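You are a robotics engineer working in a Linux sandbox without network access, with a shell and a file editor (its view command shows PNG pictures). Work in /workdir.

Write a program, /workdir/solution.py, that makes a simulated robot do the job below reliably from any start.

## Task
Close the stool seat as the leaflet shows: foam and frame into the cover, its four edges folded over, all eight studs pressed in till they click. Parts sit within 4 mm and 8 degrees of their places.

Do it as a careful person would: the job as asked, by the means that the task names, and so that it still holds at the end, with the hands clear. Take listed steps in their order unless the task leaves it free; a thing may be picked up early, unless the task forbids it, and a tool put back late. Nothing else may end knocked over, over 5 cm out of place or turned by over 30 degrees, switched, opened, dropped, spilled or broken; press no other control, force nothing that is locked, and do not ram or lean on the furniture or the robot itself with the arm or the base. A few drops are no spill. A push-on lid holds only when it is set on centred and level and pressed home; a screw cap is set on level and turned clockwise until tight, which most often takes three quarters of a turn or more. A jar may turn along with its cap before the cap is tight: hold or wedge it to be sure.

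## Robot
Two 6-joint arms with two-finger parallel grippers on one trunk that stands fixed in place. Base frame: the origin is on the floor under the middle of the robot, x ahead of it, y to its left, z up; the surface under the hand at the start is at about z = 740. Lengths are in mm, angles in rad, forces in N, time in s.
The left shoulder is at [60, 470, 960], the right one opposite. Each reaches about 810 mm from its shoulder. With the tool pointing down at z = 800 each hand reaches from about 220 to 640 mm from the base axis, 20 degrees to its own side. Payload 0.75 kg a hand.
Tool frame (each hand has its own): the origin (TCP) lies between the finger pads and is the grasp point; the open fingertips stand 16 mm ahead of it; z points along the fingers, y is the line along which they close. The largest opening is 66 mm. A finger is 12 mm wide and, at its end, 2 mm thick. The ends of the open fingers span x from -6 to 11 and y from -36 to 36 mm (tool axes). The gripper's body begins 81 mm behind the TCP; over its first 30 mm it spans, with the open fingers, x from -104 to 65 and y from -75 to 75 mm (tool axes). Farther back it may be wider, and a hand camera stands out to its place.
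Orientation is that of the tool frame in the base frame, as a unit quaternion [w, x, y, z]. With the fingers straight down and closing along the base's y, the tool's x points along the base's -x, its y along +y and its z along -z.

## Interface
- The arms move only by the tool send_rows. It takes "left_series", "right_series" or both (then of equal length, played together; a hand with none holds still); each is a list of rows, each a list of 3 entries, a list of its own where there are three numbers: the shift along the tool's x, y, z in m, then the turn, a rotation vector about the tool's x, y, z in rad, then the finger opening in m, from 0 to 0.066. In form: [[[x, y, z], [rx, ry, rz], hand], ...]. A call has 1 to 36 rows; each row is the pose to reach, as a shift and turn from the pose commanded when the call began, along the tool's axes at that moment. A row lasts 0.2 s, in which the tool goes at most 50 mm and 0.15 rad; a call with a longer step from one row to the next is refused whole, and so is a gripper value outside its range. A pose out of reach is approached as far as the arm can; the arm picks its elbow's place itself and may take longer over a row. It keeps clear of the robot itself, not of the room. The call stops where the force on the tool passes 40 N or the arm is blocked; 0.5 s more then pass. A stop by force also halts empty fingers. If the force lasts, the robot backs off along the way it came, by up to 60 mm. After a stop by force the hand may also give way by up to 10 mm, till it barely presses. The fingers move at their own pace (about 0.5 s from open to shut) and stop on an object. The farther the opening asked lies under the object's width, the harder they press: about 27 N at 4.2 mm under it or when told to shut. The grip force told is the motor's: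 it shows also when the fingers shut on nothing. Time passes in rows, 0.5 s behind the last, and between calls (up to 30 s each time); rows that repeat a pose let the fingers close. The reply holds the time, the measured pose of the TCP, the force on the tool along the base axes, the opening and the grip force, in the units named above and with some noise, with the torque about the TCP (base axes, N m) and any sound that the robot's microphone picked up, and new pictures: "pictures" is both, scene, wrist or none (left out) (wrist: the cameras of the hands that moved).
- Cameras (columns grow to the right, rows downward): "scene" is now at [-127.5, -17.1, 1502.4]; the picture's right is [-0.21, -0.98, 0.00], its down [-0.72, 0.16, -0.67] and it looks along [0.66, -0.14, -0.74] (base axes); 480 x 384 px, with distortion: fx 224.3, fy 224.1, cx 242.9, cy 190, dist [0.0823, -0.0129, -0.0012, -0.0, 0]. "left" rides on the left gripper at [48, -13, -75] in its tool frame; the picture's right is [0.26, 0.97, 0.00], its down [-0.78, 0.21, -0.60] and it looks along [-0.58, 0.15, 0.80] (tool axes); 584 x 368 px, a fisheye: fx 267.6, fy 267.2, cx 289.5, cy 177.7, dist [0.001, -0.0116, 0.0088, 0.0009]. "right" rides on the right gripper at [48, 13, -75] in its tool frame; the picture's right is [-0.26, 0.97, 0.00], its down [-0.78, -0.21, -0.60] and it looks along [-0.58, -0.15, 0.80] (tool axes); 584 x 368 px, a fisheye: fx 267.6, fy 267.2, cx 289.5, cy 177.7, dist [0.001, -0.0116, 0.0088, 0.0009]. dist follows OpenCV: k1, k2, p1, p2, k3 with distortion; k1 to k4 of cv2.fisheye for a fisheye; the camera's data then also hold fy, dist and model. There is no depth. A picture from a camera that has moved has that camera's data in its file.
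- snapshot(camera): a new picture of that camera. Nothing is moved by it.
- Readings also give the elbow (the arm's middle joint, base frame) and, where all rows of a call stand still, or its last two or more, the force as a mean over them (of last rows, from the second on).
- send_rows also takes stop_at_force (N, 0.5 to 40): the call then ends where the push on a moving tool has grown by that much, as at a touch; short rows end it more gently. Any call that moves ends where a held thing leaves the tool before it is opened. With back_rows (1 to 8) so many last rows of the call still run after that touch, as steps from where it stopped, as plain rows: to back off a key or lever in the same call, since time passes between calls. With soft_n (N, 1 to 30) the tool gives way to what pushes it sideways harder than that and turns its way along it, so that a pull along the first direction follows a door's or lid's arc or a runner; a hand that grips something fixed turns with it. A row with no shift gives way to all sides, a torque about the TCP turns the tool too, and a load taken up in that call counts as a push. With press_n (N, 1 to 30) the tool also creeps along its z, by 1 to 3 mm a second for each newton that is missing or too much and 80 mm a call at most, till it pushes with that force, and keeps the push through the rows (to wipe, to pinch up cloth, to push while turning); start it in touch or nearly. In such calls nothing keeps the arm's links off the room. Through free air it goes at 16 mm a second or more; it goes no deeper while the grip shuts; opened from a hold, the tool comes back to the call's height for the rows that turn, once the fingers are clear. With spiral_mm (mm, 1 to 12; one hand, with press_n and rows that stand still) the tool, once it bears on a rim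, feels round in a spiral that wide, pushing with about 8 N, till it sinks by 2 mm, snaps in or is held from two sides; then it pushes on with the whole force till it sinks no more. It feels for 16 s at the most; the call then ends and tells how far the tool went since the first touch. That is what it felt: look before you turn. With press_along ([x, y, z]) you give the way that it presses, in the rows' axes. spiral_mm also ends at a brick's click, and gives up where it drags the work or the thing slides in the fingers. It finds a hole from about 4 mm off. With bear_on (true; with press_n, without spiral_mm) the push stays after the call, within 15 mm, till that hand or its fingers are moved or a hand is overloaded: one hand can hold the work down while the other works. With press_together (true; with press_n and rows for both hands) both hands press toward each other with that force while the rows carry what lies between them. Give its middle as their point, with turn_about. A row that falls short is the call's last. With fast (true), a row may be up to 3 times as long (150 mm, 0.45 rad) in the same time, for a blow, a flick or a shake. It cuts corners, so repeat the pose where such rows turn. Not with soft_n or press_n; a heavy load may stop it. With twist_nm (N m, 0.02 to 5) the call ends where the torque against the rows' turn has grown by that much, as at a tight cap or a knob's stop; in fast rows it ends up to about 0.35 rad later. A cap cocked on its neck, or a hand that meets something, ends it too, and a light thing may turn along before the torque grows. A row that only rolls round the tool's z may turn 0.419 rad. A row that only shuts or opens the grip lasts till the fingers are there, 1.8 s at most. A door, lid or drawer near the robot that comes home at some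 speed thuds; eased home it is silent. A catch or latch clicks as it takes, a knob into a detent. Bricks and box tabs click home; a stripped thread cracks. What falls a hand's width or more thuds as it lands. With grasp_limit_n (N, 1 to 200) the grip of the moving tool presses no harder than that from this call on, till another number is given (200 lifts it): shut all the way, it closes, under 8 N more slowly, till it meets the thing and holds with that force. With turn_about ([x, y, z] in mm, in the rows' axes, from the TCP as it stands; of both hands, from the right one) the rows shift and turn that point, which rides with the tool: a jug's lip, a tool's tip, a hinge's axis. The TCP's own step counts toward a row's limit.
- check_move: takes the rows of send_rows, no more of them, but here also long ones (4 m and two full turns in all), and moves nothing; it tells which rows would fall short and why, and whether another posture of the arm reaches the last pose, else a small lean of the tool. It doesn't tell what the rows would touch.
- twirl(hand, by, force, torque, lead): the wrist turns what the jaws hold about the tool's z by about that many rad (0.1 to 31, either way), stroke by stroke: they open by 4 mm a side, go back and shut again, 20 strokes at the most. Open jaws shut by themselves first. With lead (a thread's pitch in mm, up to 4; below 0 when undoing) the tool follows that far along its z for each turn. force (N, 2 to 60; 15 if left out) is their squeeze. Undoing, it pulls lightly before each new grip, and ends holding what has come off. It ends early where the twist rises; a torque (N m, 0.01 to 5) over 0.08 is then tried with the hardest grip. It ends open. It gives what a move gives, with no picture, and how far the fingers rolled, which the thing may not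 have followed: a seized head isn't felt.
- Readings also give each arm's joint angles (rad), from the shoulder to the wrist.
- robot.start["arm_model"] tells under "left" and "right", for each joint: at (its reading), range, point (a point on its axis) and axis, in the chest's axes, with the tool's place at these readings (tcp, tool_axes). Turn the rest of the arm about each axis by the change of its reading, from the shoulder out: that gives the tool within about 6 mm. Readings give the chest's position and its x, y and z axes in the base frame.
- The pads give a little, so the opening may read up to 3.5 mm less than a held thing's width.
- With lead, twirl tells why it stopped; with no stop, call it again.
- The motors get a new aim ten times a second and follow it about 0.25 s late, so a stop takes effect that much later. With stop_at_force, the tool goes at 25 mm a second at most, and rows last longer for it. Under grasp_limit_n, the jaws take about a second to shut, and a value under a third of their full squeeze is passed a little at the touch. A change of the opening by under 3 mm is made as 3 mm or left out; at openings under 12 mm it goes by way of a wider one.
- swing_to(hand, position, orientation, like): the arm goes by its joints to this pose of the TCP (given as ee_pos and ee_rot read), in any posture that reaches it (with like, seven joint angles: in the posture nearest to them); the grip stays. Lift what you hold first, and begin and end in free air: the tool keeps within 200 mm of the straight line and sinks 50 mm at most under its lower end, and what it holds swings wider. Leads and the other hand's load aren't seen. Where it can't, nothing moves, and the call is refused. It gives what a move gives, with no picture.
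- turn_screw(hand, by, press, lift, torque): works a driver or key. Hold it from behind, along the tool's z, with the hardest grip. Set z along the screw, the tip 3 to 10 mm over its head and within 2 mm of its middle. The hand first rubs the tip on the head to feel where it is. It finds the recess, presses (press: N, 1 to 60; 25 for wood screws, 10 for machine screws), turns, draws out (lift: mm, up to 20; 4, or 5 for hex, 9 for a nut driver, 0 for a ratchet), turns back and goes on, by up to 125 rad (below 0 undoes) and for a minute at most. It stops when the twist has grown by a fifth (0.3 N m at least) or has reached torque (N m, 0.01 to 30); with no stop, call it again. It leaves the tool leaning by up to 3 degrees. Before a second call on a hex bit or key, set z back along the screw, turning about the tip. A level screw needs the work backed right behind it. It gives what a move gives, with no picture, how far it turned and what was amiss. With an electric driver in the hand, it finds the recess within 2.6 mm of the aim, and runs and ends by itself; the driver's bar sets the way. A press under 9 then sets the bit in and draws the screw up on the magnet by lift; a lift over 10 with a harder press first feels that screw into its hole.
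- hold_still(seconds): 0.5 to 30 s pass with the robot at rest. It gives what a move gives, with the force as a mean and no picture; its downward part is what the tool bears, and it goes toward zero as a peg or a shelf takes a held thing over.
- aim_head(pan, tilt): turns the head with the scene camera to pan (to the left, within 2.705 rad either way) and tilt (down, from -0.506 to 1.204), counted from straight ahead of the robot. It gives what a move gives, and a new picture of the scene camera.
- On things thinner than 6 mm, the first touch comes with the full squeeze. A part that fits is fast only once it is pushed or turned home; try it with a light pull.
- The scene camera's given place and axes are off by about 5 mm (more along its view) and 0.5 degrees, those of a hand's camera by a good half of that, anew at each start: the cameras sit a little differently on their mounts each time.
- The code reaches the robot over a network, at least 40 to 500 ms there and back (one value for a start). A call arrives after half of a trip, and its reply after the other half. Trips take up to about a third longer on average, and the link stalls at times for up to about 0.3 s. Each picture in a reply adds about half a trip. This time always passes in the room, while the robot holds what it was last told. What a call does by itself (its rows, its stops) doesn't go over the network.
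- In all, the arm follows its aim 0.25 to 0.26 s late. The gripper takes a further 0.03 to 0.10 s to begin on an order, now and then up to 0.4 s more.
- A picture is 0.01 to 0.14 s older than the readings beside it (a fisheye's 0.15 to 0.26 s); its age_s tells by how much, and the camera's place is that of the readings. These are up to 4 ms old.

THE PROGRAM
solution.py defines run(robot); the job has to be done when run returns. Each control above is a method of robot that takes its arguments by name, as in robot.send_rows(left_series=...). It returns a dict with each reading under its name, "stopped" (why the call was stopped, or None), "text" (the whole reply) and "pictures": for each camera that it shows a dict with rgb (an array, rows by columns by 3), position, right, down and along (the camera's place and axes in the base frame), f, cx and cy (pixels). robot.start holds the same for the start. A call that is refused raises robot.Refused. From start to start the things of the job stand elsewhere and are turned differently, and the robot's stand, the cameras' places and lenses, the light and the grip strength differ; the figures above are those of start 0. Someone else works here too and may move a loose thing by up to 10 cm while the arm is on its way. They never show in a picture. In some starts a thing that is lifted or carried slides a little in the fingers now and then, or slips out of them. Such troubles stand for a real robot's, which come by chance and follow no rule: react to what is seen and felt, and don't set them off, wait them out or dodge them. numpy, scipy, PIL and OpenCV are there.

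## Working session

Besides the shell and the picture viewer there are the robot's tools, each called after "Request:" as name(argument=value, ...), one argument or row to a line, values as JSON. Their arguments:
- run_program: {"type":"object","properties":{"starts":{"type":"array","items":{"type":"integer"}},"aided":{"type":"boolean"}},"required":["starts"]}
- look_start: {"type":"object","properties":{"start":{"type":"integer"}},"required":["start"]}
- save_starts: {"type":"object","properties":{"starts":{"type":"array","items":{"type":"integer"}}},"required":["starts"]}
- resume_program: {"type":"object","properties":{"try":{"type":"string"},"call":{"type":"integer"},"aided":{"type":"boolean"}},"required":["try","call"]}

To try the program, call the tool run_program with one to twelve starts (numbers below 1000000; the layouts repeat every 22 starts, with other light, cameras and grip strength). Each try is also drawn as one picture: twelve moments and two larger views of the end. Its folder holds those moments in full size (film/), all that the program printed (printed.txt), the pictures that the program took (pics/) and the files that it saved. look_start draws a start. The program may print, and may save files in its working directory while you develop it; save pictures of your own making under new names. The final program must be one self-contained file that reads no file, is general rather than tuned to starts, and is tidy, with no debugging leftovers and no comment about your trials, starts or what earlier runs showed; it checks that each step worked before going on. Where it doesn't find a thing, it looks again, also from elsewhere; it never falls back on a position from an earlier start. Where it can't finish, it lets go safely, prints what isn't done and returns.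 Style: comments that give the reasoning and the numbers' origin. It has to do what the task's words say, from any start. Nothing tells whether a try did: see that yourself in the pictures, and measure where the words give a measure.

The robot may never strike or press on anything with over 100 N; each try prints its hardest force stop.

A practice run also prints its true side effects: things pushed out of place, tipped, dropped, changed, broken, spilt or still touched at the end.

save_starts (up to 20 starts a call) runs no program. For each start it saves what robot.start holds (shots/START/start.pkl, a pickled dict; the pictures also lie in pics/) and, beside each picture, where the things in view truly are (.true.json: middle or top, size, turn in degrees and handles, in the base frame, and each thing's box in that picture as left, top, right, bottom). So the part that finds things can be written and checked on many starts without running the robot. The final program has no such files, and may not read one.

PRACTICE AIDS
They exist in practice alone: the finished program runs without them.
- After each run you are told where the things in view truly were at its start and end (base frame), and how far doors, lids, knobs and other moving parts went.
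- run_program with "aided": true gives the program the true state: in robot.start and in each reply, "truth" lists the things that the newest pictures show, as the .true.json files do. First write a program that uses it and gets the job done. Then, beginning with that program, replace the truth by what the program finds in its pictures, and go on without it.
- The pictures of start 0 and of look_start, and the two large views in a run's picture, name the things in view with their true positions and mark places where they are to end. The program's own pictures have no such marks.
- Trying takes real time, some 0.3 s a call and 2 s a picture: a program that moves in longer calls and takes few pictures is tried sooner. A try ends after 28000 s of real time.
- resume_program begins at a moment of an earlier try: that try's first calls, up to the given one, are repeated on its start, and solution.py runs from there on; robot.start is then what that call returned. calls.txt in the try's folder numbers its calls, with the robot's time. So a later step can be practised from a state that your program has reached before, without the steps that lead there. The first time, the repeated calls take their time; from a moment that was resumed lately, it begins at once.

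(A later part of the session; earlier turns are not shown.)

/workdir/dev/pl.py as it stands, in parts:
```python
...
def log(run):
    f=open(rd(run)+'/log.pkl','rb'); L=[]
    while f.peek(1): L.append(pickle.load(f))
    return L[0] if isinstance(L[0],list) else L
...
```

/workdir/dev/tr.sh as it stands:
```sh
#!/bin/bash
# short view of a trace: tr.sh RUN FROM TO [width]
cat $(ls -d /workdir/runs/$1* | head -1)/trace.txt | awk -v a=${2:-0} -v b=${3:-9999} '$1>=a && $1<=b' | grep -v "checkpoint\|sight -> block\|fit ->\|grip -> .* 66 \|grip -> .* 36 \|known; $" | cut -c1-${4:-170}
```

Request:
run_program(
  starts=[80,81,82,83,84,85,88,89,90,91,92,93],
  aided=true,
)

```text
start 80: the program ran to its end; ended at 1488 s after 701 calls; force stops 0; side effects: none; picture: runs/068_start80/film.png
truly, at the start (base frame, mm): sewn seat cover middle [389.0, -16.0, 764.0], turned -84.0 degrees; cored foam cushion middle [362.0, 359.0, 760.0], turned -7.0 degrees; webbed stool frame middle [335.0, -348.0, 750.0], turned -3.0 degrees; seat stud middle [588.0, 136.0, 754.0], turned -154.0 degrees; seat stud middle [692.0, 423.0, 754.0], turned 16.0 degrees; seat stud middle [610.0, 261.0, 754.0], turned 48.0 degrees; seat stud middle [453.0, 177.0, 754.0], turned -69.0 degrees; seat stud middle [505.0, -201.0, 754.0], turned -27.0 degrees; seat stud middle [628.0, -102.0, 754.0], turned -109.0 degrees; seat stud middle [699.0, -370.0, 754.0], turned -91.0 degrees; right cover edge middle [407.0, -175.0, 790.0], turned to 132.0 degrees (shut 0.0, open 140.0); front cover edge middle [244.0, -32.0, 790.0], turned to 132.0 degrees (shut 0.0, open 140.0); notched rail middle [418.0, 785.0, 764.0], turned -90.0 degrees; long cleat middle [353.0, 872.0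, 746.0], turned -90.0 degrees; back cover edge middle [533.0, 0.0, 790.0], turned to 132.0 degrees (shut 0.0, open 140.0); left cover edge middle [371.0, 144.0, 790.0], turned to 132.0 degrees (shut 0.0, open 140.0)
truly, at the end (base frame, mm): sewn seat cover middle [376.0, -2.0, 764.0], turned -90.0 degrees; cored foam cushion middle [376.0, -4.0, 764.0], turned -90.0 degrees; webbed stool frame middle [377.0, -2.0, 794.0], turned -90.0 degrees; seat stud middle [478.0, 68.0, 806.0], turned -87.0 degrees; seat stud middle [275.0, -73.0, 806.0], turned -91.0 degrees; seat stud middle [274.0, 67.0, 806.0], turned 93.0 degrees; seat stud middle [318.0, 114.0, 806.0], turned 25.0 degrees; seat stud middle [434.0, 115.0, 806.0], turned -101.0 degrees; seat stud middle [479.0, -72.0, 806.0], turned -34.0 degrees; seat stud middle [319.0, -120.0, 806.0], turned -27.0 degrees; seat stud middle [435.0, -119.0, 806.0], turned -32.0 degrees; stud block middle [546.0, -360.0, 752.0], turned -90.0 degrees; stud block middle [546.0, 300.0, 752.0], turned -90.0 degrees; left cover edge middle [376.0, 126.0, 803.0], turned to -0.0 degrees (shut 0.0, open 140.0); right cover edge middle [377.0, -130.0, 803.0], turned to -0.0 degrees (shut 0.0, open 140.0); notched rail middle [418.0, 785.0, 764.0], turned -90.0 degrees
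truly, parts that move: right cover edge turns from 0 (shut) to 140 (open) degrees: 132 at the start, -0 to 132.6 on the way, -0 at the end; front cover edge turns from 0 (shut) to 140 (open) degrees: 132 at the start, -0 to 132.3 on the way, -0 at the end; back cover edge turns from 0 (shut) to 140 (open) degrees: 132 at the start, -0 to 132.4 on the way, -0 at the end; left cover edge turns from 0 (shut) to 140 (open) degrees: 132 at the start, -0 to 132.5 on the way, -0 at the end
setting a stud: a stud is not where it was
snaps 8 clicked {0, 1, 2, 3, 4, 5, 6, 7}
calls 701 pics 125 real 1675 s cpu 51

start 81: the program ran to its end; ended at 1781 s after 813 calls; force stops 0; side effects: none; picture: runs/068_start81/film.png
truly, at the start (base frame, mm): sewn seat cover middle [376.0, -30.0, 764.0], turned -94.0 degrees; cored foam cushion middle [357.0, 315.0, 760.0], turned 89.0 degrees; webbed stool frame middle [341.0, -367.0, 750.0], turned 6.0 degrees; seat stud middle [593.0, 389.0, 754.0], turned 105.0 degrees; seat stud middle [671.0, 228.0, 754.0], turned 83.0 degrees; seat stud middle [726.0, 245.0, 754.0], turned -38.0 degrees; seat stud middle [519.0, 317.0, 762.0], turned 18.0 degrees; seat stud middle [592.0, -22.0, 754.0], turned 3.0 degrees; seat stud middle [699.0, -440.0, 754.0], turned 5.0 degrees; left cover edge middle [387.0, 130.0, 790.0], turned to 132.0 degrees (shut 0.0, open 140.0); right cover edge middle [364.0, -190.0, 790.0], turned to 132.0 degrees (shut 0.0, open 140.0); front cover edge middle [230.0, -19.0, 790.0], turned to 132.0 degrees (shut 0.0, open 140.0); back cover edge middle [521.0, -40.0, 790.0], turned to 132.0 degrees (shut 0.0, open 140.0); stud block middle [546.0, -360.0, 752.0], turned -90.0 degrees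; stud block middle [543.0, 311.0, 752.0], turned -89.0 degrees; leaflet middle [748.0, -98.0, 873.0], turned -85.0 degrees
truly, at the end (base frame, mm): sewn seat cover middle [370.0, -8.0, 764.0], turned -90.0 degrees; cored foam cushion middle [370.0, -9.0, 764.0], turned -91.0 degrees; webbed stool frame middle [370.0, -7.0, 794.0], turned 90.0 degrees; seat stud middle [268.0, 63.0, 806.0], turned 49.0 degrees; seat stud middle [428.0, 110.0, 806.0], turned 129.0 degrees; seat stud middle [472.0, 63.0, 806.0], turned -123.0 degrees; seat stud middle [312.0, 110.0, 806.0], turned -29.0 degrees; seat stud middle [312.0, -124.0, 806.0], turned 46.0 degrees; seat stud middle [428.0, -124.0, 806.0], turned 24.0 degrees; seat stud middle [268.0, -77.0, 806.0], turned 60.0 degrees; seat stud middle [472.0, -77.0, 806.0], turned -110.0 degrees; stud block middle [546.0, -360.0, 752.0], turned -90.0 degrees; stud block middle [543.0, 311.0, 752.0], turned -88.0 degrees; right cover edge middle [370.0, -135.0, 803.0], turned to -0.0 degrees (shut 0.0, open 140.0); left cover edge middle [371.0, 120.0, 803.0], turned to -0.0 degrees (shut 0.0, open 140.0); notched rail middle [418.0, 785.0, 764.0], turned -90.0 degrees
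truly, parts that move: left cover edge turns from 0 (shut) to 140 (open) degrees: 132 at the start, -0 to 132.8 on the way, -0 at the end; right cover edge turns from 0 (shut) to 140 (open) degrees: 132 at the start, -0 to 132.9 on the way, -0 at the end; front cover edge turns from 0 (shut) to 140 (open) degrees: 132 at the start, -0 to 132.5 on the way, -0 at the end; back cover edge turns from 0 (shut) to 140 (open) degrees: 132 at the start, -0 to 132.7 on the way, -0 at the end
putting the foam in: the foam has not gone right into the cover
putting the frame in: the frame has not gone right into the cover
folding an edge: the edge has not stayed down
snaps 8 clicked {0, 1, 2, 3, 4, 5, 6, 7}
calls 813 pics 142 real 1898 s cpu 57

start 82: the program ran to its end; ended at 1904 s after 1025 calls; force stops 0; side effects: none; picture: runs/068_start82/film.png
truly, at the start (base frame, mm): sewn seat cover middle [376.0, -111.0, 764.0], turned -96.0 degrees; cored foam cushion middle [393.0, 264.0, 760.0], turned -10.0 degrees; webbed stool frame middle [384.0, -453.0, 750.0], turned 3.0 degrees; seat stud middle [548.0, 32.0, 754.0], turned 126.0 degrees; seat stud middle [786.0, -364.0, 754.0], turned -153.0 degrees; seat stud middle [648.0, -202.0, 754.0], turned -116.0 degrees; seat stud middle [736.0, -413.0, 754.0], turned 89.0 degrees; right cover edge middle [360.0, -271.0, 790.0], turned to 132.1 degrees (shut 0.0, open 140.0); notched rail middle [468.0, 735.0, 764.0], turned -90.0 degrees; long cleat middle [403.0, 822.0, 746.0], turned -90.0 degrees; back cover edge middle [521.0, -126.0, 790.0], turned to 132.1 degrees (shut 0.0, open 140.0); front cover edge middle [232.0, -96.0, 790.0], turned to 132.1 degrees (shut 0.0, open 140.0); stud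 block middle [596.0, -410.0, 752.0], turned -90.0 degrees
truly, at the end (base frame, mm): sewn seat cover middle [375.0, 0.0, 764.0], turned -91.0 degrees; cored foam cushion middle [376.0, 1.0, 764.0], turned 88.0 degrees; webbed stool frame middle [376.0, 0.0, 794.0], turned 89.0 degrees; seat stud middle [275.0, 72.0, 806.0], turned 101.0 degrees; seat stud middle [320.0, 119.0, 806.0], turned -149.0 degrees; seat stud middle [436.0, 116.0, 806.0], turned -164.0 degrees; seat stud middle [476.0, -71.0, 806.0], turned 98.0 degrees; seat stud middle [479.0, 69.0, 806.0], turned -153.0 degrees; seat stud middle [272.0, -68.0, 806.0], turned -100.0 degrees; seat stud middle [316.0, -115.0, 806.0], turned -9.0 degrees; seat stud middle [432.0, -118.0, 806.0], turned 81.0 degrees; stud block middle [596.0, -410.0, 752.0], turned -90.0 degrees; left cover edge middle [378.0, 128.0, 803.0], turned to -0.0 degrees (shut 0.0, open 140.0); right cover edge middle [373.0, -127.0, 803.0], turned to -0.0 degrees (shut 0.0, open 140.0); notched rail middle [468.0, 735.0, 764.0], turned -90.0 degrees; stud block middle [596.0, 250.0, 752.0], turned -90.0 degrees
truly, parts that move: right cover edge turns from 0 (shut) to 140 (open) degrees: 132.1 at the start, -0 to 132.8 on the way, -0 at the end; back cover edge turns from 0 (shut) to 140 (open) degrees: 132.1 at the start, -0 to 132.6 on the way, -0 at the end; front cover edge turns from 0 (shut) to 140 (open) degrees: 132.1 at the start, -0 to 132.4 on the way, -0 at the end; left cover edge turns from 0 (shut) to 140 (open) degrees: 132.1 at the start, -0 to 132.7 on the way, -0 at the end
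setting a stud: a stud is not where it was
setting a stud: a stud does not go into its hole
setting a stud: an eyelet does not show
setting a stud: an eyelet does not show
snaps 8 clicked {0, 1, 2, 3, 4, 5, 6, 7}
calls 1025 pics 178 real 2127 s cpu 68

start 83: the program ran to its end; ended at 1849 s after 779 calls; force stops 1, the hardest at 40 N; side effects: none; picture: runs/068_start83/film.png
truly, at the start (base frame, mm): sewn seat cover middle [393.0, -86.0, 764.0], turned -93.0 degrees; cored foam cushion middle [375.0, 311.0, 760.0], turned -1.0 degrees; webbed stool frame middle [399.0, -381.0, 750.0], turned -4.0 degrees; seat stud middle [667.0, 301.0, 754.0], turned -17.0 degrees; seat stud middle [596.0, -39.0, 754.0], turned 89.0 degrees; seat stud middle [532.0, 281.0, 754.0], turned 28.0 degrees; seat stud middle [730.0, 242.0, 754.0], turned -15.0 degrees; seat stud middle [594.0, -541.0, 754.0], turned 13.0 degrees; seat stud middle [749.0, -305.0, 754.0], turned 87.0 degrees; seat stud middle [681.0, -281.0, 754.0], turned 63.0 degrees; right cover edge middle [384.0, -246.0, 790.0], turned to 132.0 degrees (shut 0.0, open 140.0); left cover edge middle [402.0, 74.0, 790.0], turned to 132.0 degrees (shut 0.0, open 140.0); front cover edge middle [248.0, -78.0, 790.0], turned to 132.0 degrees (shut 0.0, open 140.0); stud block middle [596.0, -410.0, 752.0], turned -90.0 degrees; back cover edge middle [538.0, -94.0, 790.0], turned to 132.0 degrees (shut 0.0, open 140.0)
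truly, at the end (base frame, mm): sewn seat cover middle [370.0, 7.0, 764.0], turned -90.0 degrees; cored foam cushion middle [370.0, 8.0, 764.0], turned -90.0 degrees; webbed stool frame middle [369.0, 8.0, 794.0], turned 90.0 degrees; seat stud middle [267.0, 79.0, 806.0], turned -132.0 degrees; seat stud middle [311.0, -108.0, 806.0], turned 43.0 degrees; seat stud middle [312.0, 126.0, 806.0], turned -88.0 degrees; seat stud middle [428.0, 125.0, 806.0], turned -80.0 degrees; seat stud middle [427.0, -109.0, 806.0], turned 35.0 degrees; seat stud middle [267.0, -61.0, 806.0], turned 82.0 degrees; seat stud middle [471.0, 78.0, 806.0], turned 87.0 degrees; seat stud middle [471.0, -62.0, 806.0], turned -67.0 degrees; stud block middle [596.0, -410.0, 752.0], turned -90.0 degrees; right cover edge middle [369.0, -120.0, 803.0], turned to -0.0 degrees (shut 0.0, open 140.0); left cover edge middle [370.0, 135.0, 803.0], turned to -0.0 degrees (shut 0.0, open 140.0); notched rail middle [468.0, 735.0, 764.0], turned -90.0 degrees; stud block middle [594.0, 239.0, 752.0], turned -95.0 degrees
truly, parts that move: right cover edge turns from 0 (shut) to 140 (open) degrees: 132 at the start, -0 to 132.8 on the way, -0 at the end; left cover edge turns from 0 (shut) to 140 (open) degrees: 132 at the start, -0 to 132.7 on the way, -0 at the end; front cover edge turns from 0 (shut) to 140 (open) degrees: 132 at the start, -0 to 132.4 on the way, -0 at the end; back cover edge turns from 0 (shut) to 140 (open) degrees: 132 at the start, -0 to 132.6 on the way, -0 at the end
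setting a stud: no free hole is within the right arm's reach
pressing a stud: the left arm was stopped: stopped in row 2 (left hand): the force on the tool passed its limit at 40 N (the readings are from after the stop); the commanded pose is now the measured one
snaps 8 clicked {0, 1, 2, 3, 4, 5, 6, 7}
calls 779 pics 142 real 2027 s cpu 56

start 84: the program ran to its end; ended at 1337 s after 674 calls; force stops 0; side effects: none; picture: runs/068_start84/film.png
truly, at the start (base frame, mm): sewn seat cover middle [371.0, -11.0, 764.0], turned -95.0 degrees; cored foam cushion middle [361.0, 351.0, 760.0], turned 2.0 degrees; webbed stool frame middle [331.0, -330.0, 750.0], turned -5.0 degrees; seat stud middle [421.0, 183.0, 754.0], turned 140.0 degrees; seat stud middle [673.0, 202.0, 754.0], turned 88.0 degrees; seat stud middle [495.0, 190.0, 754.0], turned 13.0 degrees; seat stud middle [612.0, 186.0, 754.0], turned -65.0 degrees; seat stud middle [519.0, -237.0, 754.0], turned 46.0 degrees; seat stud middle [709.0, -472.0, 754.0], turned 165.0 degrees; seat stud middle [652.0, -375.0, 754.0], turned -142.0 degrees; seat stud middle [645.0, -454.0, 754.0], turned 35.0 degrees; left cover edge middle [384.0, 149.0, 790.0], turned to 132.0 degrees (shut 0.0, open 140.0); right cover edge middle [358.0, -171.0, 790.0], turned to 132.0 degrees (shut 0.0, open 140.0); front cover edge middle [226.0, 1.0, 790.0], turned to 132.0 degrees (shut 0.0, open 140.0); back cover edge middle [516.0, -23.0, 790.0], turned to 132.0 degrees (shut 0.0, open 140.0); stud block middle [546.0, -360.0, 752.0], turned -90.0 degrees
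truly, at the end (base frame, mm): sewn seat cover middle [371.0, 3.0, 764.0], turned -90.0 degrees; cored foam cushion middle [372.0, 1.0, 764.0], turned -90.0 degrees; webbed stool frame middle [371.0, 3.0, 794.0], turned -90.0 degrees; seat stud middle [270.0, 73.0, 806.0], turned -115.0 degrees; seat stud middle [474.0, 73.0, 806.0], turned 86.0 degrees; seat stud middle [314.0, 120.0, 806.0], turned 120.0 degrees; seat stud middle [430.0, 120.0, 806.0], turned -72.0 degrees; seat stud middle [313.0, -114.0, 806.0], turned 68.0 degrees; seat stud middle [473.0, -67.0, 806.0], turned -164.0 degrees; seat stud middle [269.0, -67.0, 806.0], turned -176.0 degrees; seat stud middle [429.0, -114.0, 806.0], turned 78.0 degrees; stud block middle [546.0, -360.0, 752.0], turned -90.0 degrees; stud block middle [546.0, 300.0, 752.0], turned -90.0 degrees; left cover edge middle [371.0, 131.0, 803.0], turned to -0.0 degrees (shut 0.0, open 140.0); right cover edge middle [371.0, -125.0, 803.0], turned to -0.0 degrees (shut 0.0, open 140.0); notched rail middle [418.0, 785.0, 764.0], turned -90.0 degrees
truly, parts that move: left cover edge turns from 0 (shut) to 140 (open) degrees: 132 at the start, -0 to 132.5 on the way, -0 at the end; right cover edge turns from 0 (shut) to 140 (open) degrees: 132 at the start, -0 to 132.6 on the way, -0 at the end; front cover edge turns from 0 (shut) to 140 (open) degrees: 132 at the start, -0 to 132.3 on the way, -0 at the end; back cover edge turns from 0 (shut) to 140 (open) degrees: 132 at the start, -0 to 132.4 on the way, -0 at the end
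snaps 8 clicked {0, 1, 2, 3, 4, 5, 6, 7}
calls 674 pics 126 real 1525 s cpu 53

start 85: the program ran to its end; ended at 1559 s after 774 calls; force stops 0; side effects: none; picture: runs/068_start85/film.png
truly, at the start (base frame, mm): sewn seat cover middle [394.0, -64.0, 764.0], turned -92.0 degrees; cored foam cushion middle [386.0, 315.0, 760.0], turned 6.0 degrees; webbed stool frame middle [381.0, -400.0, 750.0], turned -1.0 degrees; seat stud middle [719.0, 290.0, 754.0], turned 99.0 degrees; seat stud middle [594.0, 190.0, 754.0], turned -132.0 degrees; seat stud middle [595.0, 210.0, 754.0], turned -169.0 degrees; seat stud middle [778.0, -376.0, 754.0], turned -76.0 degrees; seat stud middle [594.0, -143.0, 754.0], turned -81.0 degrees; seat stud middle [695.0, -337.0, 754.0], turned 34.0 degrees; seat stud middle [572.0, -187.0, 754.0], turned -25.0 degrees; right cover edge middle [387.0, -224.0, 790.0], turned to 132.0 degrees (shut 0.0, open 140.0); front cover edge middle [249.0, -58.0, 790.0], turned to 132.0 degrees (shut 0.0, open 140.0); left cover edge middle [401.0, 96.0, 790.0], turned to 132.0 degrees (shut 0.0, open 140.0); back cover edge middle [540.0, -70.0, 790.0], turned to 132.0 degrees (shut 0.0, open 140.0); stud block middle [596.0, -360.0, 752.0], turned -90.0 degrees
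truly, at the end (base frame, mm): sewn seat cover middle [368.0, 0.0, 764.0], turned -91.0 degrees; cored foam cushion middle [368.0, -1.0, 764.0], turned -91.0 degrees; webbed stool frame middle [368.0, 0.0, 794.0], turned 89.0 degrees; seat stud middle [472.0, 67.0, 806.0], turned 113.0 degrees; seat stud middle [313.0, 118.0, 806.0], turned -66.0 degrees; seat stud middle [429.0, 115.0, 806.0], turned 80.0 degrees; seat stud middle [268.0, 72.0, 806.0], turned -26.0 degrees; seat stud middle [423.0, -119.0, 806.0], turned -5.0 degrees; seat stud middle [307.0, -116.0, 806.0], turned -47.0 degrees; seat stud middle [468.0, -73.0, 806.0], turned -2.0 degrees; seat stud middle [264.0, -68.0, 806.0], turned 21.0 degrees; stud block middle [587.0, 348.0, 752.0], turned -86.0 degrees; left cover edge middle [371.0, 127.0, 803.0], turned to -0.0 degrees (shut 0.0, open 140.0); right cover edge middle [365.0, -128.0, 803.0], turned to -0.0 degrees (shut 0.0, open 140.0); stud block middle [596.0, -360.0, 752.0], turned -90.0 degrees; notched rail middle [468.0, 785.0, 764.0], turned -90.0 degrees
truly, parts that move: right cover edge turns from 0 (shut) to 140 (open) degrees: 132 at the start, -0 to 132.7 on the way, -0 at the end; front cover edge turns from 0 (shut) to 140 (open) degrees: 132 at the start, -0 to 132.3 on the way, -0 at the end; left cover edge turns from 0 (shut) to 140 (open) degrees: 132 at the start, -0 to 132.6 on the way, -0 at the end; back cover edge turns from 0 (shut) to 140 (open) degrees: 132 at the start, -0 to 132.5 on the way, -0 at the end
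putting the foam in: the foam is not where it was
setting a stud: a stud is not where it was
setting a stud: a stud is harder to get at than it seemed
setting a stud: the stud does not show in the fingers
snaps 8 clicked {0, 1, 2, 3, 4, 5, 6, 7}
calls 774 pics 152 real 1667 s cpu 63

start 88: the program ran to its end; ended at 1561 s after 717 calls; force stops 0; side effects: none; picture: runs/068_start88/film.png
truly, at the start (base frame, mm): sewn seat cover middle [382.0, -153.0, 764.0], turned -88.0 degrees; cored foam cushion middle [388.0, 230.0, 760.0], turned 6.0 degrees; webbed stool frame middle [395.0, -487.0, 750.0], turned -13.0 degrees; seat stud middle [641.0, 48.0, 754.0], turned -8.0 degrees; seat stud middle [635.0, 194.0, 754.0], turned 98.0 degrees; seat stud middle [711.0, 295.0, 754.0], turned 6.0 degrees; seat stud middle [688.0, -388.0, 754.0], turned 44.0 degrees; seat stud middle [622.0, -252.0, 754.0], turned 161.0 degrees; seat stud middle [735.0, -474.0, 754.0], turned -68.0 degrees; seat stud middle [643.0, -310.0, 754.0], turned 178.0 degrees; right cover edge middle [389.0, -313.0, 790.0], turned to 132.0 degrees (shut 0.0, open 140.0); left cover edge middle [375.0, 7.0, 790.0], turned to 132.0 degrees (shut 0.0, open 140.0); front cover edge middle [236.0, -159.0, 790.0], turned to 132.0 degrees (shut 0.0, open 140.0); back cover edge middle [527.0, -147.0, 790.0], turned to 132.0 degrees (shut 0.0, open 140.0); stud block middle [596.0, -460.0, 752.0], turned -90.0 degrees; stud block middle [596.0, 200.0, 752.0], turned -90.0 degrees
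truly, at the end (base frame, mm): sewn seat cover middle [375.0, -2.0, 764.0], turned -91.0 degrees; cored foam cushion middle [375.0, -1.0, 764.0], turned -91.0 degrees; webbed stool frame middle [375.0, -1.0, 794.0], turned 89.0 degrees; seat stud middle [274.0, 71.0, 806.0], turned -80.0 degrees; seat stud middle [478.0, 67.0, 806.0], turned 101.0 degrees; seat stud middle [319.0, 117.0, 806.0], turned 98.0 degrees; seat stud middle [435.0, 115.0, 806.0], turned 3.0 degrees; seat stud middle [430.0, -119.0, 806.0], turned 44.0 degrees; seat stud middle [314.0, -117.0, 806.0], turned 106.0 degrees; seat stud middle [475.0, -73.0, 806.0], turned 11.0 degrees; seat stud middle [271.0, -69.0, 806.0], turned -147.0 degrees; stud block middle [596.0, -460.0, 752.0], turned -90.0 degrees; left cover edge middle [377.0, 126.0, 803.0], turned to -0.0 degrees (shut 0.0, open 140.0); notched rail middle [468.0, 685.0, 764.0], turned -90.0 degrees; right cover edge middle [372.0, -130.0, 803.0], turned to -0.0 degrees (shut 0.0, open 140.0); long cleat middle [403.0, 772.0, 746.0], turned -90.0 degrees
truly, parts that move: right cover edge turns from 0 (shut) to 140 (open) degrees: 132 at the start, -0 to 132.8 on the way, -0 at the end; left cover edge turns from 0 (shut) to 140 (open) degrees: 132 at the start, -0 to 132.7 on the way, -0 at the end; front cover edge turns from 0 (shut) to 140 (open) degrees: 132 at the start, -0 to 132.4 on the way, -0 at the end; back cover edge turns from 0 (shut) to 140 (open) degrees: 132 at the start, -0 to 132.6 on the way, -0 at the end
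snaps 8 clicked {0, 1, 2, 3, 4, 5, 6, 7}
calls 717 pics 135 real 1680 s cpu 54

start 89: the program ran to its end; ended at 1832 s after 864 calls; force stops 0; side effects: none; picture: runs/068_start89/film.png
truly, at the start (base frame, mm): sewn seat cover middle [418.0, -10.0, 764.0], turned -86.0 degrees; cored foam cushion middle [391.0, 292.0, 760.0], turned -1.0 degrees; webbed stool frame middle [409.0, -328.0, 750.0], turned -2.0 degrees; seat stud middle [709.0, 429.0, 754.0], turned 121.0 degrees; seat stud middle [667.0, 335.0, 754.0], turned 110.0 degrees; seat stud middle [640.0, 139.0, 754.0], turned 66.0 degrees; seat stud middle [565.0, 259.0, 754.0], turned -17.0 degrees; seat stud middle [610.0, 6.0, 754.0], turned 10.0 degrees; seat stud middle [698.0, -533.0, 754.0], turned -106.0 degrees; seat stud middle [580.0, -196.0, 754.0], turned -95.0 degrees; seat stud middle [713.0, -410.0, 754.0], turned 43.0 degrees; left cover edge middle [409.0, 151.0, 790.0], turned to 132.0 degrees (shut 0.0, open 140.0); front cover edge middle [273.0, -19.0, 790.0], turned to 132.0 degrees (shut 0.0, open 140.0); right cover edge middle [428.0, -170.0, 790.0], turned to 132.0 degrees (shut 0.0, open 140.0); stud block middle [596.0, -360.0, 752.0], turned -90.0 degrees; back cover edge middle [564.0, -1.0, 790.0], turned to 132.0 degrees (shut 0.0, open 140.0)
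truly, at the end (base frame, mm): sewn seat cover middle [368.0, 10.0, 764.0], turned -89.0 degrees; cored foam cushion middle [369.0, 8.0, 764.0], turned -89.0 degrees; webbed stool frame middle [369.0, 11.0, 794.0], turned -89.0 degrees; seat stud middle [266.0, 79.0, 806.0], turned 128.0 degrees; seat stud middle [425.0, 128.0, 806.0], turned 63.0 degrees; seat stud middle [309.0, 127.0, 806.0], turned 95.0 degrees; seat stud middle [471.0, -58.0, 806.0], turned -6.0 degrees; seat stud middle [470.0, 82.0, 806.0], turned 39.0 degrees; seat stud middle [267.0, -61.0, 806.0], turned -49.0 degrees; seat stud middle [312.0, -107.0, 806.0], turned -60.0 degrees; seat stud middle [428.0, -106.0, 806.0], turned 57.0 degrees; left cover edge middle [367.0, 138.0, 803.0], turned to -0.0 degrees (shut 0.0, open 140.0); stud block middle [596.0, -360.0, 752.0], turned -90.0 degrees; right cover edge middle [370.0, -118.0, 803.0], turned to -0.0 degrees (shut 0.0, open 140.0); stud block middle [596.0, 300.0, 752.0], turned -90.0 degrees; notched rail middle [468.0, 785.0, 764.0], turned -90.0 degrees
truly, parts that move: left cover edge turns from 0 (shut) to 140 (open) degrees: 132 at the start, -0 to 132.6 on the way, -0 at the end; front cover edge turns from 0 (shut) to 140 (open) degrees: 132 at the start, -0 to 132.3 on the way, -0 at the end; right cover edge turns from 0 (shut) to 140 (open) degrees: 132 at the start, -0 to 132.7 on the way, -0 at the end; back cover edge turns from 0 (shut) to 140 (open) degrees: 132 at the start, -0 to 132.5 on the way, -0 at the end
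setting a stud: a stud is harder to get at than it seemed
setting a stud: a stud is not where it was
setting a stud: a stud is not where it was
setting a stud: a stud is harder to get at than it seemed
setting a stud: an eyelet does not show
setting a stud: no free hole is within the left arm's reach
setting a stud: no free hole is within the left arm's reach
setting a stud: no free hole is within the left arm's reach
snaps 8 clicked {0, 1, 2, 3, 4, 5, 6, 7}
calls 864 pics 169 real 2023 s cpu 73

start 90: the program ran to its end; ended at 1260 s after 640 calls; force stops 0; side effects: none; picture: runs/068_start90/film.png
truly, at the start (base frame, mm): sewn seat cover middle [402.0, -25.0, 764.0], turned -97.0 degrees; cored foam cushion middle [342.0, 335.0, 760.0], turned 4.0 degrees; webbed stool frame middle [351.0, -339.0, 750.0], turned -8.0 degrees; seat stud middle [585.0, 95.0, 754.0], turned 151.0 degrees; seat stud middle [551.0, 443.0, 754.0], turned -6.0 degrees; seat stud middle [533.0, 174.0, 754.0], turned 135.0 degrees; seat stud middle [641.0, 206.0, 754.0], turned 112.0 degrees; seat stud middle [609.0, -174.0, 754.0], turned 101.0 degrees; seat stud middle [739.0, -346.0, 754.0], turned -21.0 degrees; seat stud middle [597.0, -219.0, 754.0], turned 54.0 degrees; seat stud middle [486.0, -509.0, 754.0], turned -170.0 degrees; stud block middle [546.0, -360.0, 752.0], turned -90.0 degrees; right cover edge middle [382.0, -185.0, 790.0], turned to 132.0 degrees (shut 0.0, open 140.0); front cover edge middle [257.0, -8.0, 790.0], turned to 132.0 degrees (shut 0.0, open 140.0); left cover edge middle [421.0, 134.0, 790.0], turned to 132.0 degrees (shut 0.0, open 140.0); back cover edge middle [546.0, -43.0, 790.0], turned to 132.0 degrees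 (shut 0.0, open 140.0)
truly, at the end (base frame, mm): sewn seat cover middle [361.0, 7.0, 764.0], turned -90.0 degrees; cored foam cushion middle [361.0, 7.0, 764.0], turned -90.0 degrees; webbed stool frame middle [361.0, 7.0, 794.0], turned -90.0 degrees; seat stud middle [418.0, 125.0, 806.0], turned 119.0 degrees; seat stud middle [259.0, 77.0, 806.0], turned -80.0 degrees; seat stud middle [302.0, 124.0, 806.0], turned -151.0 degrees; seat stud middle [463.0, 78.0, 806.0], turned 59.0 degrees; seat stud middle [420.0, -109.0, 806.0], turned 116.0 degrees; seat stud middle [463.0, -62.0, 806.0], turned -21.0 degrees; seat stud middle [259.0, -63.0, 806.0], turned 178.0 degrees; seat stud middle [304.0, -110.0, 806.0], turned -62.0 degrees; stud block middle [546.0, -360.0, 752.0], turned -90.0 degrees; stud block middle [546.0, 300.0, 752.0], turned -90.0 degrees; left cover edge middle [360.0, 135.0, 803.0], turned to -0.0 degrees (shut 0.0, open 140.0); right cover edge middle [362.0, -121.0, 803.0], turned to -0.0 degrees (shut 0.0, open 140.0); notched rail middle [418.0, 785.0, 764.0], turned -90.0 degrees
truly, parts that move: right cover edge turns from 0 (shut) to 140 (open) degrees: 132 at the start, -0 to 132.6 on the way, -0 at the end; front cover edge turns from 0 (shut) to 140 (open) degrees: 132 at the start, -0 to 132.2 on the way, -0 at the end; left cover edge turns from 0 (shut) to 140 (open) degrees: 132 at the start, -0 to 132.5 on the way, -0 at the end; back cover edge turns from 0 (shut) to 140 (open) degrees: 132 at the start, -0 to 132.4 on the way, -0 at the end
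putting the frame in: the frame has slipped out of the fingers
snaps 8 clicked {0, 1, 2, 3, 4, 5, 6, 7}
calls 640 pics 121 real 1463 s cpu 52

start 91: the program ran to its end; ended at 1614 s after 773 calls; force stops 0; side effects: none; picture: runs/068_start91/film.png
truly, at the start (base frame, mm): sewn seat cover middle [394.0, -57.0, 764.0], turned -101.0 degrees; cored foam cushion middle [360.0, 262.0, 760.0], turned -4.0 degrees; webbed stool frame middle [344.0, -415.0, 750.0], turned -2.0 degrees; seat stud middle [689.0, 220.0, 754.0], turned -39.0 degrees; seat stud middle [613.0, 215.0, 754.0], turned -160.0 degrees; seat stud middle [614.0, 292.0, 754.0], turned -133.0 degrees; seat stud middle [554.0, 158.0, 754.0], turned -42.0 degrees; seat stud middle [692.0, -342.0, 754.0], turned 0.0 degrees; seat stud middle [621.0, -356.0, 754.0], turned -108.0 degrees; seat stud middle [606.0, -290.0, 754.0], turned -31.0 degrees; left cover edge middle [424.0, 101.0, 790.0], turned to 132.0 degrees (shut 0.0, open 140.0); right cover edge middle [364.0, -215.0, 790.0], turned to 132.0 degrees (shut 0.0, open 140.0); front cover edge middle [251.0, -30.0, 790.0], turned to 132.0 degrees (shut 0.0, open 140.0); back cover edge middle [537.0, -84.0, 790.0], turned to 132.0 degrees (shut 0.0, open 140.0); stud block middle [546.0, -360.0, 752.0], turned -90.0 degrees; stud block middle [546.0, 300.0, 752.0], turned -90.0 degrees
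truly, at the end (base frame, mm): sewn seat cover middle [370.0, -3.0, 764.0], turned -91.0 degrees; cored foam cushion middle [371.0, -4.0, 764.0], turned -91.0 degrees; webbed stool frame middle [370.0, -3.0, 794.0], turned 89.0 degrees; seat stud middle [314.0, 115.0, 806.0], turned -3.0 degrees; seat stud middle [430.0, 113.0, 806.0], turned -97.0 degrees; seat stud middle [473.0, 65.0, 806.0], turned 168.0 degrees; seat stud middle [269.0, 69.0, 806.0], turned 13.0 degrees; seat stud middle [471.0, -75.0, 806.0], turned -83.0 degrees; seat stud middle [310.0, -119.0, 806.0], turned 83.0 degrees; seat stud middle [267.0, -71.0, 806.0], turned -86.0 degrees; seat stud middle [426.0, -121.0, 806.0], turned 50.0 degrees; stud block middle [546.0, -360.0, 752.0], turned -90.0 degrees; stud block middle [546.0, 300.0, 752.0], turned -90.0 degrees; right cover edge middle [367.0, -131.0, 803.0], turned to -0.0 degrees (shut 0.0, open 140.0); left cover edge middle [372.0, 125.0, 803.0], turned to -0.0 degrees (shut 0.0, open 140.0); notched rail middle [418.0, 785.0, 764.0], turned -90.0 degrees
truly, parts that move: left cover edge turns from 0 (shut) to 140 (open) degrees: 132 at the start, -0 to 132.7 on the way, -0 at the end; right cover edge turns from 0 (shut) to 140 (open) degrees: 132 at the start, -0 to 132.8 on the way, -0 at the end; front cover edge turns from 0 (shut) to 140 (open) degrees: 132 at the start, -0 to 132.4 on the way, -0 at the end; back cover edge turns from 0 (shut) to 140 (open) degrees: 132 at the start, -0 to 132.6 on the way, -0 at the end
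setting a stud: a stud is not where it was
setting a stud: a stud is not where it was
snaps 8 clicked {0, 1, 2, 3, 4, 5, 6, 7}
calls 773 pics 148 real 1740 s cpu 64

start 92: the program ran to its end; ended at 1398 s after 690 calls; force stops 0; side effects: none; picture: runs/068_start92/film.png
truly, at the start (base frame, mm): sewn seat cover middle [393.0, -56.0, 764.0], turned -82.0 degrees; cored foam cushion middle [357.0, 266.0, 760.0], turned -6.0 degrees; webbed stool frame middle [344.0, -467.0, 750.0], turned 174.0 degrees; seat stud middle [710.0, 252.0, 754.0], turned 4.0 degrees; seat stud middle [672.0, 202.0, 754.0], turned -21.0 degrees; seat stud middle [659.0, 417.0, 754.0], turned 165.0 degrees; seat stud middle [745.0, 297.0, 754.0], turned -15.0 degrees; seat stud middle [472.0, -290.0, 754.0], turned -70.0 degrees; seat stud middle [616.0, -396.0, 754.0], turned 83.0 degrees; seat stud middle [580.0, -234.0, 754.0], turned 90.0 degrees; right cover edge middle [414.0, -215.0, 790.0], turned to 132.0 degrees (shut 0.0, open 140.0); notched rail middle [418.0, 785.0, 764.0], turned -90.0 degrees; long cleat middle [353.0, 872.0, 746.0], turned -90.0 degrees; front cover edge middle [248.0, -76.0, 790.0], turned to 132.0 degrees (shut 0.0, open 140.0); stud block middle [546.0, -360.0, 752.0], turned -90.0 degrees; back cover edge middle [537.0, -37.0, 790.0], turned to 132.0 degrees (shut 0.0, open 140.0)
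truly, at the end (base frame, mm): sewn seat cover middle [371.0, 6.0, 764.0], turned -89.0 degrees; cored foam cushion middle [372.0, 4.0, 764.0], turned -89.0 degrees; webbed stool frame middle [370.0, 5.0, 794.0], turned -89.0 degrees; seat stud middle [426.0, 123.0, 806.0], turned 13.0 degrees; seat stud middle [267.0, 74.0, 806.0], turned -8.0 degrees; seat stud middle [310.0, 122.0, 806.0], turned 130.0 degrees; seat stud middle [471.0, 77.0, 806.0], turned -69.0 degrees; seat stud middle [314.0, -112.0, 806.0], turned 85.0 degrees; seat stud middle [430.0, -111.0, 806.0], turned 28.0 degrees; seat stud middle [269.0, -66.0, 806.0], turned 36.0 degrees; seat stud middle [473.0, -63.0, 806.0], turned 50.0 degrees; stud block middle [546.0, -360.0, 752.0], turned -90.0 degrees; stud block middle [546.0, 300.0, 752.0], turned -90.0 degrees; left cover edge middle [369.0, 133.0, 803.0], turned to -0.0 degrees (shut 0.0, open 140.0); right cover edge middle [373.0, -122.0, 803.0], turned to -0.0 degrees (shut 0.0, open 140.0); notched rail middle [418.0, 785.0, 764.0], turned -90.0 degrees
truly, parts that move: right cover edge turns from 0 (shut) to 140 (open) degrees: 132 at the start, -0 to 132.7 on the way, -0 at the end; front cover edge turns from 0 (shut) to 140 (open) degrees: 132 at the start, -0 to 132.4 on the way, -0 at the end; back cover edge turns from 0 (shut) to 140 (open) degrees: 132 at the start, -0 to 132.5 on the way, -0 at the end; left cover edge turns from 0 (shut) to 140 (open) degrees: 132 at the start, -0 to 132.6 on the way, -0 at the end
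snaps 8 clicked {0, 1, 2, 3, 4, 5, 6, 7}
calls 690 pics 127 real 1526 s cpu 51

start 93: the program ran to its end; ended at 1376 s after 695 calls; force stops 0; side effects: none; picture: runs/068_start93/film.png
truly, at the start (base frame, mm): sewn seat cover middle [395.0, -44.0, 764.0], turned -87.0 degrees; cored foam cushion middle [358.0, 252.0, 760.0], turned 1.0 degrees; webbed stool frame middle [350.0, -344.0, 750.0], turned -5.0 degrees; seat stud middle [546.0, 142.0, 754.0], turned -169.0 degrees; seat stud middle [419.0, 413.0, 754.0], turned -101.0 degrees; seat stud middle [505.0, 193.0, 754.0], turned 175.0 degrees; seat stud middle [562.0, -558.0, 754.0], turned 129.0 degrees; seat stud middle [612.0, -363.0, 754.0], turned 164.0 degrees; seat stud middle [603.0, -203.0, 754.0], turned -97.0 degrees; seat stud middle [691.0, -310.0, 754.0], turned -27.0 degrees; notched rail middle [418.0, 785.0, 764.0], turned -90.0 degrees; long cleat middle [353.0, 872.0, 746.0], turned -90.0 degrees; right cover edge middle [402.0, -204.0, 790.0], turned to 132.0 degrees (shut 0.0, open 140.0); front cover edge middle [249.0, -50.0, 790.0], turned to 132.0 degrees (shut 0.0, open 140.0); stud block middle [546.0, -360.0, 752.0], turned -90.0 degrees; back cover edge middle [540.0, -37.0, 790.0], turned to 132.0 degrees (shut 0.0, open 140.0)
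truly, at the end (base frame, mm): sewn seat cover middle [372.0, 4.0, 764.0], turned -90.0 degrees; cored foam cushion middle [373.0, 2.0, 764.0], turned -90.0 degrees; webbed stool frame middle [372.0, 4.0, 794.0], turned -90.0 degrees; seat stud middle [270.0, 74.0, 806.0], turned -92.0 degrees; seat stud middle [314.0, 121.0, 806.0], turned 86.0 degrees; seat stud middle [430.0, 121.0, 806.0], turned -8.0 degrees; seat stud middle [474.0, 74.0, 806.0], turned 9.0 degrees; seat stud middle [314.0, -113.0, 806.0], turned -160.0 degrees; seat stud middle [430.0, -113.0, 806.0], turned 178.0 degrees; seat stud middle [270.0, -66.0, 806.0], turned -150.0 degrees; seat stud middle [474.0, -66.0, 806.0], turned -5.0 degrees; stud block middle [546.0, -360.0, 752.0], turned -90.0 degrees; left cover edge middle [372.0, 131.0, 803.0], turned to -0.0 degrees (shut 0.0, open 140.0); right cover edge middle [372.0, -124.0, 803.0], turned to -0.0 degrees (shut 0.0, open 140.0); stud block middle [564.0, 286.0, 752.0], turned -85.0 degrees; notched rail middle [418.0, 785.0, 764.0], turned -90.0 degrees
truly, parts that move: right cover edge turns from 0 (shut) to 140 (open) degrees: 132 at the start, -0 to 132.7 on the way, -0 at the end; front cover edge turns from 0 (shut) to 140 (open) degrees: 132 at the start, -0 to 132.3 on the way, -0 at the end; back cover edge turns from 0 (shut) to 140 (open) degrees: 132 at the start, -0 to 132.5 on the way, -0 at the end; left cover edge turns from 0 (shut) to 140 (open) degrees: 132 at the start, -0 to 132.6 on the way, -0 at the end
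snaps 8 clicked {0, 1, 2, 3, 4, 5, 6, 7}
calls 695 pics 129 real 1524 s cpu 56
```

```bash
cd /workdir/dev; cat > t_blk.py <<'E'
from pl import *
for run in sys.argv[1:]:
    L=log(run); last={}
    for e in L:
        for t in e['reply'].get('truth') or []:
            if t['name'] in('stud block','leaflet'):
                key=t['name'] if t['name']=='leaflet' else 'L' if t['centre'][1]>0 else 'R'
                v=(*t['centre'][:2],t['yaw'])
                if key not in last or np.abs(np.subtract(last[key],v)).max()>1.5: print(run,e['n'],key,v,e['tag'][-60:]); last[key]=v
E
python3 t_blk.py 068_start83 068_start85 068_start93 068_start81; grep -n "stopped stopped\|TROUBLE" ../runs/068_start83/trace.txt | cut -c1-220
```

```text
068_start83 1 R (596.0, -410.0, -90.0) survey
068_start83 4 L (596.0, 240.0, -96.0) survey
068_start83 9 leaflet (774.0, -37.0, -92.0) survey/calibrate
068_start83 413 L (594.0, 239.0, -96.0) set_stud/take_stud
068_start85 1 R (596.0, -360.0, -90.0) survey
068_start85 4 L (587.0, 348.0, -86.0) survey
068_start85 9 leaflet (781.0, -37.0, -89.0) survey/calibrate
068_start93 1 R (546.0, -360.0, -90.0) survey
068_start93 4 L (564.0, 286.0, -85.0) survey
068_start93 10 leaflet (757.0, -22.0, -88.0) survey/calibrate
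068_start81 1 R (546.0, -360.0, -90.0) survey
068_start81 1 L (543.0, 311.0, -89.0) survey
068_start81 1 leaflet (748.0, -98.0, -85.0) survey
314: 513   TROUBLE in plan_setting no free hole is within the right arm's reach
316: 513   TROUBLE in plan_setting no free hole is within the right arm's reach
404: 694     !! heard None stopped stopped in row 2 (left hand): the force on the tool passed its limit at 40 N (the readings are from after the stop); the commanded pose is now the measured one press_stud/clamp
405: 694   TROUBLE in clamp the left arm was stopped: stopped in row 2 (left hand): the force on the tool passed its limit at 40 N (the readings are from after the stop); the commanded pose is now the measured one
```

```bash
cd /workdir/dev; for s in 81 82 89; do echo == $s; grep "TROUBLE" ../runs/068_start$s/trace.txt | cut -c1-200; done
```

```text
== 81
 121 TROUBLE in put_in the foam has not gone right into the cover
 189 TROUBLE in put_in the frame has not gone right into the cover
 229 TROUBLE in fold the edge has not stayed down
== 82
 510       TROUBLE in see_stud a stud is not where it was
 681 TROUBLE in set_stud a stud does not go into its hole
 740   TROUBLE in plan_setting no free hole is within the right arm's reach
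 804   TROUBLE in see_eyelet an eyelet does not show
 825   TROUBLE in see_eyelet an eyelet does not show
== 89
 394   TROUBLE in take_stud a stud is harder to get at than it seemed
 404       TROUBLE in see_stud a stud is not where it was
 447     TROUBLE in see_stud a stud is not where it was
 458   TROUBLE in take_stud a stud is harder to get at than it seemed
 495   TROUBLE in see_eyelet an eyelet does not show
 630   TROUBLE in plan_setting no free hole is within the left arm's reach
 644   TROUBLE in plan_setting no free hole is within the left arm's reach
 648   TROUBLE in plan_setting no free hole is within the left arm's reach
 648   TROUBLE in plan_setting no free hole is within the left arm's reach
 652   TROUBLE in plan_setting no free hole is within the left arm's reach
 652   TROUBLE in plan_setting no free hole is within the left arm's reach
```

```bash
cd /workdir; dev/tr.sh 068_start83 680 725 200; echo; dev/tr.sh 068_start83 495 545 200; python3 - <<'E'
import sys; sys.path.insert(0,'/workdir/dev')
from pl import *
L=log('068_start83')
for e in L:
    if 684<=e['n']<=697 and 'left_ee_pos' in e['reply']:
        r=e['reply']; print(e['n'],e['call'],r['left_ee_pos'],r['left_force'],r['left_finger_gap'],np.round(np.array(r['left_joint angles']),2),e['tag'])
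E
```

```text
 682     grip -> left 0 54.2 at [462.12 -56.56 791.69] F[-7.6  8.   4.1]
 694     !! heard None stopped stopped in row 2 (left hand): the force on the tool passed its limit at 40 N (the readings are from after the stop); the commanded pose is now the measured one press_stu
 694   TROUBLE in clamp the left arm was stopped: stopped in row 2 (left hand): the force on the tool passed its limit at 40 N (the readings are from after the stop); the commanded pose is now the mea
 694 recover
 700   locate -> cover(368.4 0.4 740.1 y88.7 t0.0)T(367 7 764 y-90 t0)
 700 draw_cover [367.   0. 740.]
 700 press_stud 3
 700   clamp left (-44.4 -99.0 67.4 y-180.0 t150.0) 3
 702     see_seated -> (465.2 -71.8 814.6 y88.7 t0.5)T(469 -63 807 t0)
 707     grip -> left 0 53.9 at [462.14 -57.3  792.49] F[ 9.  -7.8  6.1]
 720   grip -> right 0 0.0 at [ 323.75 -441.46  997.14] F[1.6 0.1 2.3]
 722   see_seated -> (464.0 -68.1 819.1 y88.7 t0.3)T(468 -61 812 t1)
 724   see_seated -> (463.9 -68.7 821.2 y88.7 t0.8)T(468 -62 814 t1)

 496   lower -> True 1.0@5.9/0.0 0.4@3.4/0.0 0.8@3.5/0.0 0.6@1.8/0.0 0.9@0.4/0.0 0.4@-2.0/0.0 0.3@-3.8/0.0 0.6@-6.4/-0.9 0.4@-7.0/-0.4 0.3@-9.2/-0.1 0.3@-11.0/0.4 0.2@-13.2/0.7 Fz[3 3 3 1 3 1 2 2 2 2 
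 499   see_seated -> (470.7 -73.5 813.9 y88.6 t0.4)T(473 -66 807 t0)
 499 set_stud
 499   take_stud
 501       note_studs -> 1 known; (676 -292 760 t0 p10)
 501     see_stud -> stud(676.1 -291.5 759.5 y-160.0 t0.2) sure=True pin=10T(681 -281 754 t0)
 503       note_studs -> 1 known; (676 -291 760 t1 p10)
 503     see_stud -> stud(676.3 -291.1 759.8 y-160.0 t0.7) sure=True pin=10T(681 -281 754 t0)
 511     grip -> right 0 18.3 at [ 677.77 -290.44  757.35] F[-12.3  -2.7   2.7]
 513   see_held -> held[ 3.49 -0.11 12.87] lean 23.9 True world(664.1 -299.0 847.4 y29.7 t0.7) tip[ 664.31 -298.83  826.41]T(669 -289 841 t1)
 513   TROUBLE in plan_setting no free hole is within the right arm's reach
 513   draw_cover [367.   0. 740.]
 513   TROUBLE in plan_setting no free hole is within the right arm's reach
 513 recover
 518   locate -> cover(371.2 -2.0 740.2 y88.6 t0.0)T(372 5 764 y-90 t0)
 518 set_stud
 519   see_held -> held[ 3.34 -0.27 13.21] lean 25.7 True world(326.8 -442.1 997.4 y-0.2 t25.7) tip[ 317.68 -442.03  978.52]T(332 -435 993 t25)
 519   plan_setting -> [2, 0.911712586977921]
 521     see_held -> held[ 3.54 -0.22 12.69] lean 25.8 True world(471.1 66.4 859.8 y52.6 t0.5) tip[470.92  66.34 838.81]T(471 72 852 t1)
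 521   see_eyelet -> [473.02  67.09 808.79]
 526     see_held -> held[ 3.54 -0.28 12.69] lean 25.3 True world(472.4 68.4 839.8 y51.9 t0.9) tip[472.48  68.7  818.82]T(472 74 832 t1)
 526   see_eyelet -> [472.97  67.3  809.  ]
 538   lower -> True 0.9@5.4/0.0 1.2@4.2/0.0 0.7@0.3/0.0 0.6@1.0/0.0 0.5@1.0/0.0 0.7@-2.7/0.0 0.3@-4.9/0.0 0.2@-4.8/0.7 1.6@-5.9/2.3 0.9@-15.2/-4.0 0.7@-11.0/0.7 0.4@-13.6/0.6 Fz[0 2 1 0 2 1 1 0 4 6 0
 541   see_seated -> (474.1 67.1 814.2 y88.6 t0.2)T(474 73 807 t0)
 541 set_stud
 541   take_stud
 541     sweep 1 14
 543       locate -> cover(371.2 -1.9 740.3 y88.7 t0.0)T(372 5 764 y-90 t0)
684 send_rows [461.9, -37.9, 794.6] [16.7, -18.2, -6.8] 54.2 [0.8  1.07 0.   0.78 0.39 0.99 2.2 ] press_stud/clamp
685 send_rows [461.9, -37.9, 794.8] [4.2, -4.7, -8.8] 54.2 [0.8  1.06 0.   0.78 0.39 0.99 2.2 ] press_stud/clamp
686 send_rows [461.9, -37.6, 795.1] [18.1, -19.0, -9.0] 53.9 [0.8  1.06 0.   0.78 0.39 0.99 2.2 ] press_stud/clamp
687 send_rows [461.9, -37.6, 795.3] [-2.0, 0.0, -11.4] 54.2 [0.8  1.06 0.   0.78 0.39 1.   2.2 ] press_stud/clamp
688 send_rows [461.7, -36.9, 795.9] [-2.6, 2.3, -11.5] 54.2 [0.8  1.06 0.   0.77 0.38 1.   2.2 ] press_stud/clamp
689 send_rows [461.8, -36.8, 796.6] [16.5, -17.4, -11.4] 53.9 [0.8  1.06 0.   0.78 0.38 1.   2.2 ] press_stud/clamp
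690 send_rows [461.8, -36.7, 796.8] [14.3, -15.0, -12.0] 53.9 [0.8  1.06 0.   0.78 0.38 1.   2.2 ] press_stud/clamp
691 send_rows [462.0, -36.7, 796.5] [23.9, -23.5, -11.6] 53.9 [0.8  1.06 0.   0.78 0.38 1.   2.2 ] press_stud/clamp
692 send_rows [462.0, -36.7, 796.6] [18.3, -19.7, -13.9] 53.9 [0.8  1.06 0.   0.78 0.38 0.99 2.2 ] press_stud/clamp
693 send_rows [462.0, -36.7, 797.1] [10.2, -10.7, -15.3] 53.9 [0.8  1.06 0.   0.78 0.38 1.   2.2 ] press_stud/clamp
694 send_rows [462.0, -36.9, 797.0] [-1.6, 1.9, -0.5] 54.2 [0.8  1.06 0.   0.78 0.39 0.99 2.19] press_stud/clamp
695 send_rows [461.8, -36.3, 797.8] [0.5, -1.4, 0.3] 66.0 [0.8  1.06 0.   0.78 0.39 1.   2.2 ] recover/grip
696 send_rows [466.0, -38.8, 876.5] [-0.5, 0.1, -5.7] 66.0 [0.8  0.96 0.   0.71 0.35 1.12 2.26] recover
697 swing_to [465.3, -38.5, 877.7] [-9.0, 9.1, -2.8] 66.0 [0.8  0.96 0.   0.71 0.35 1.13 2.26] recover
```

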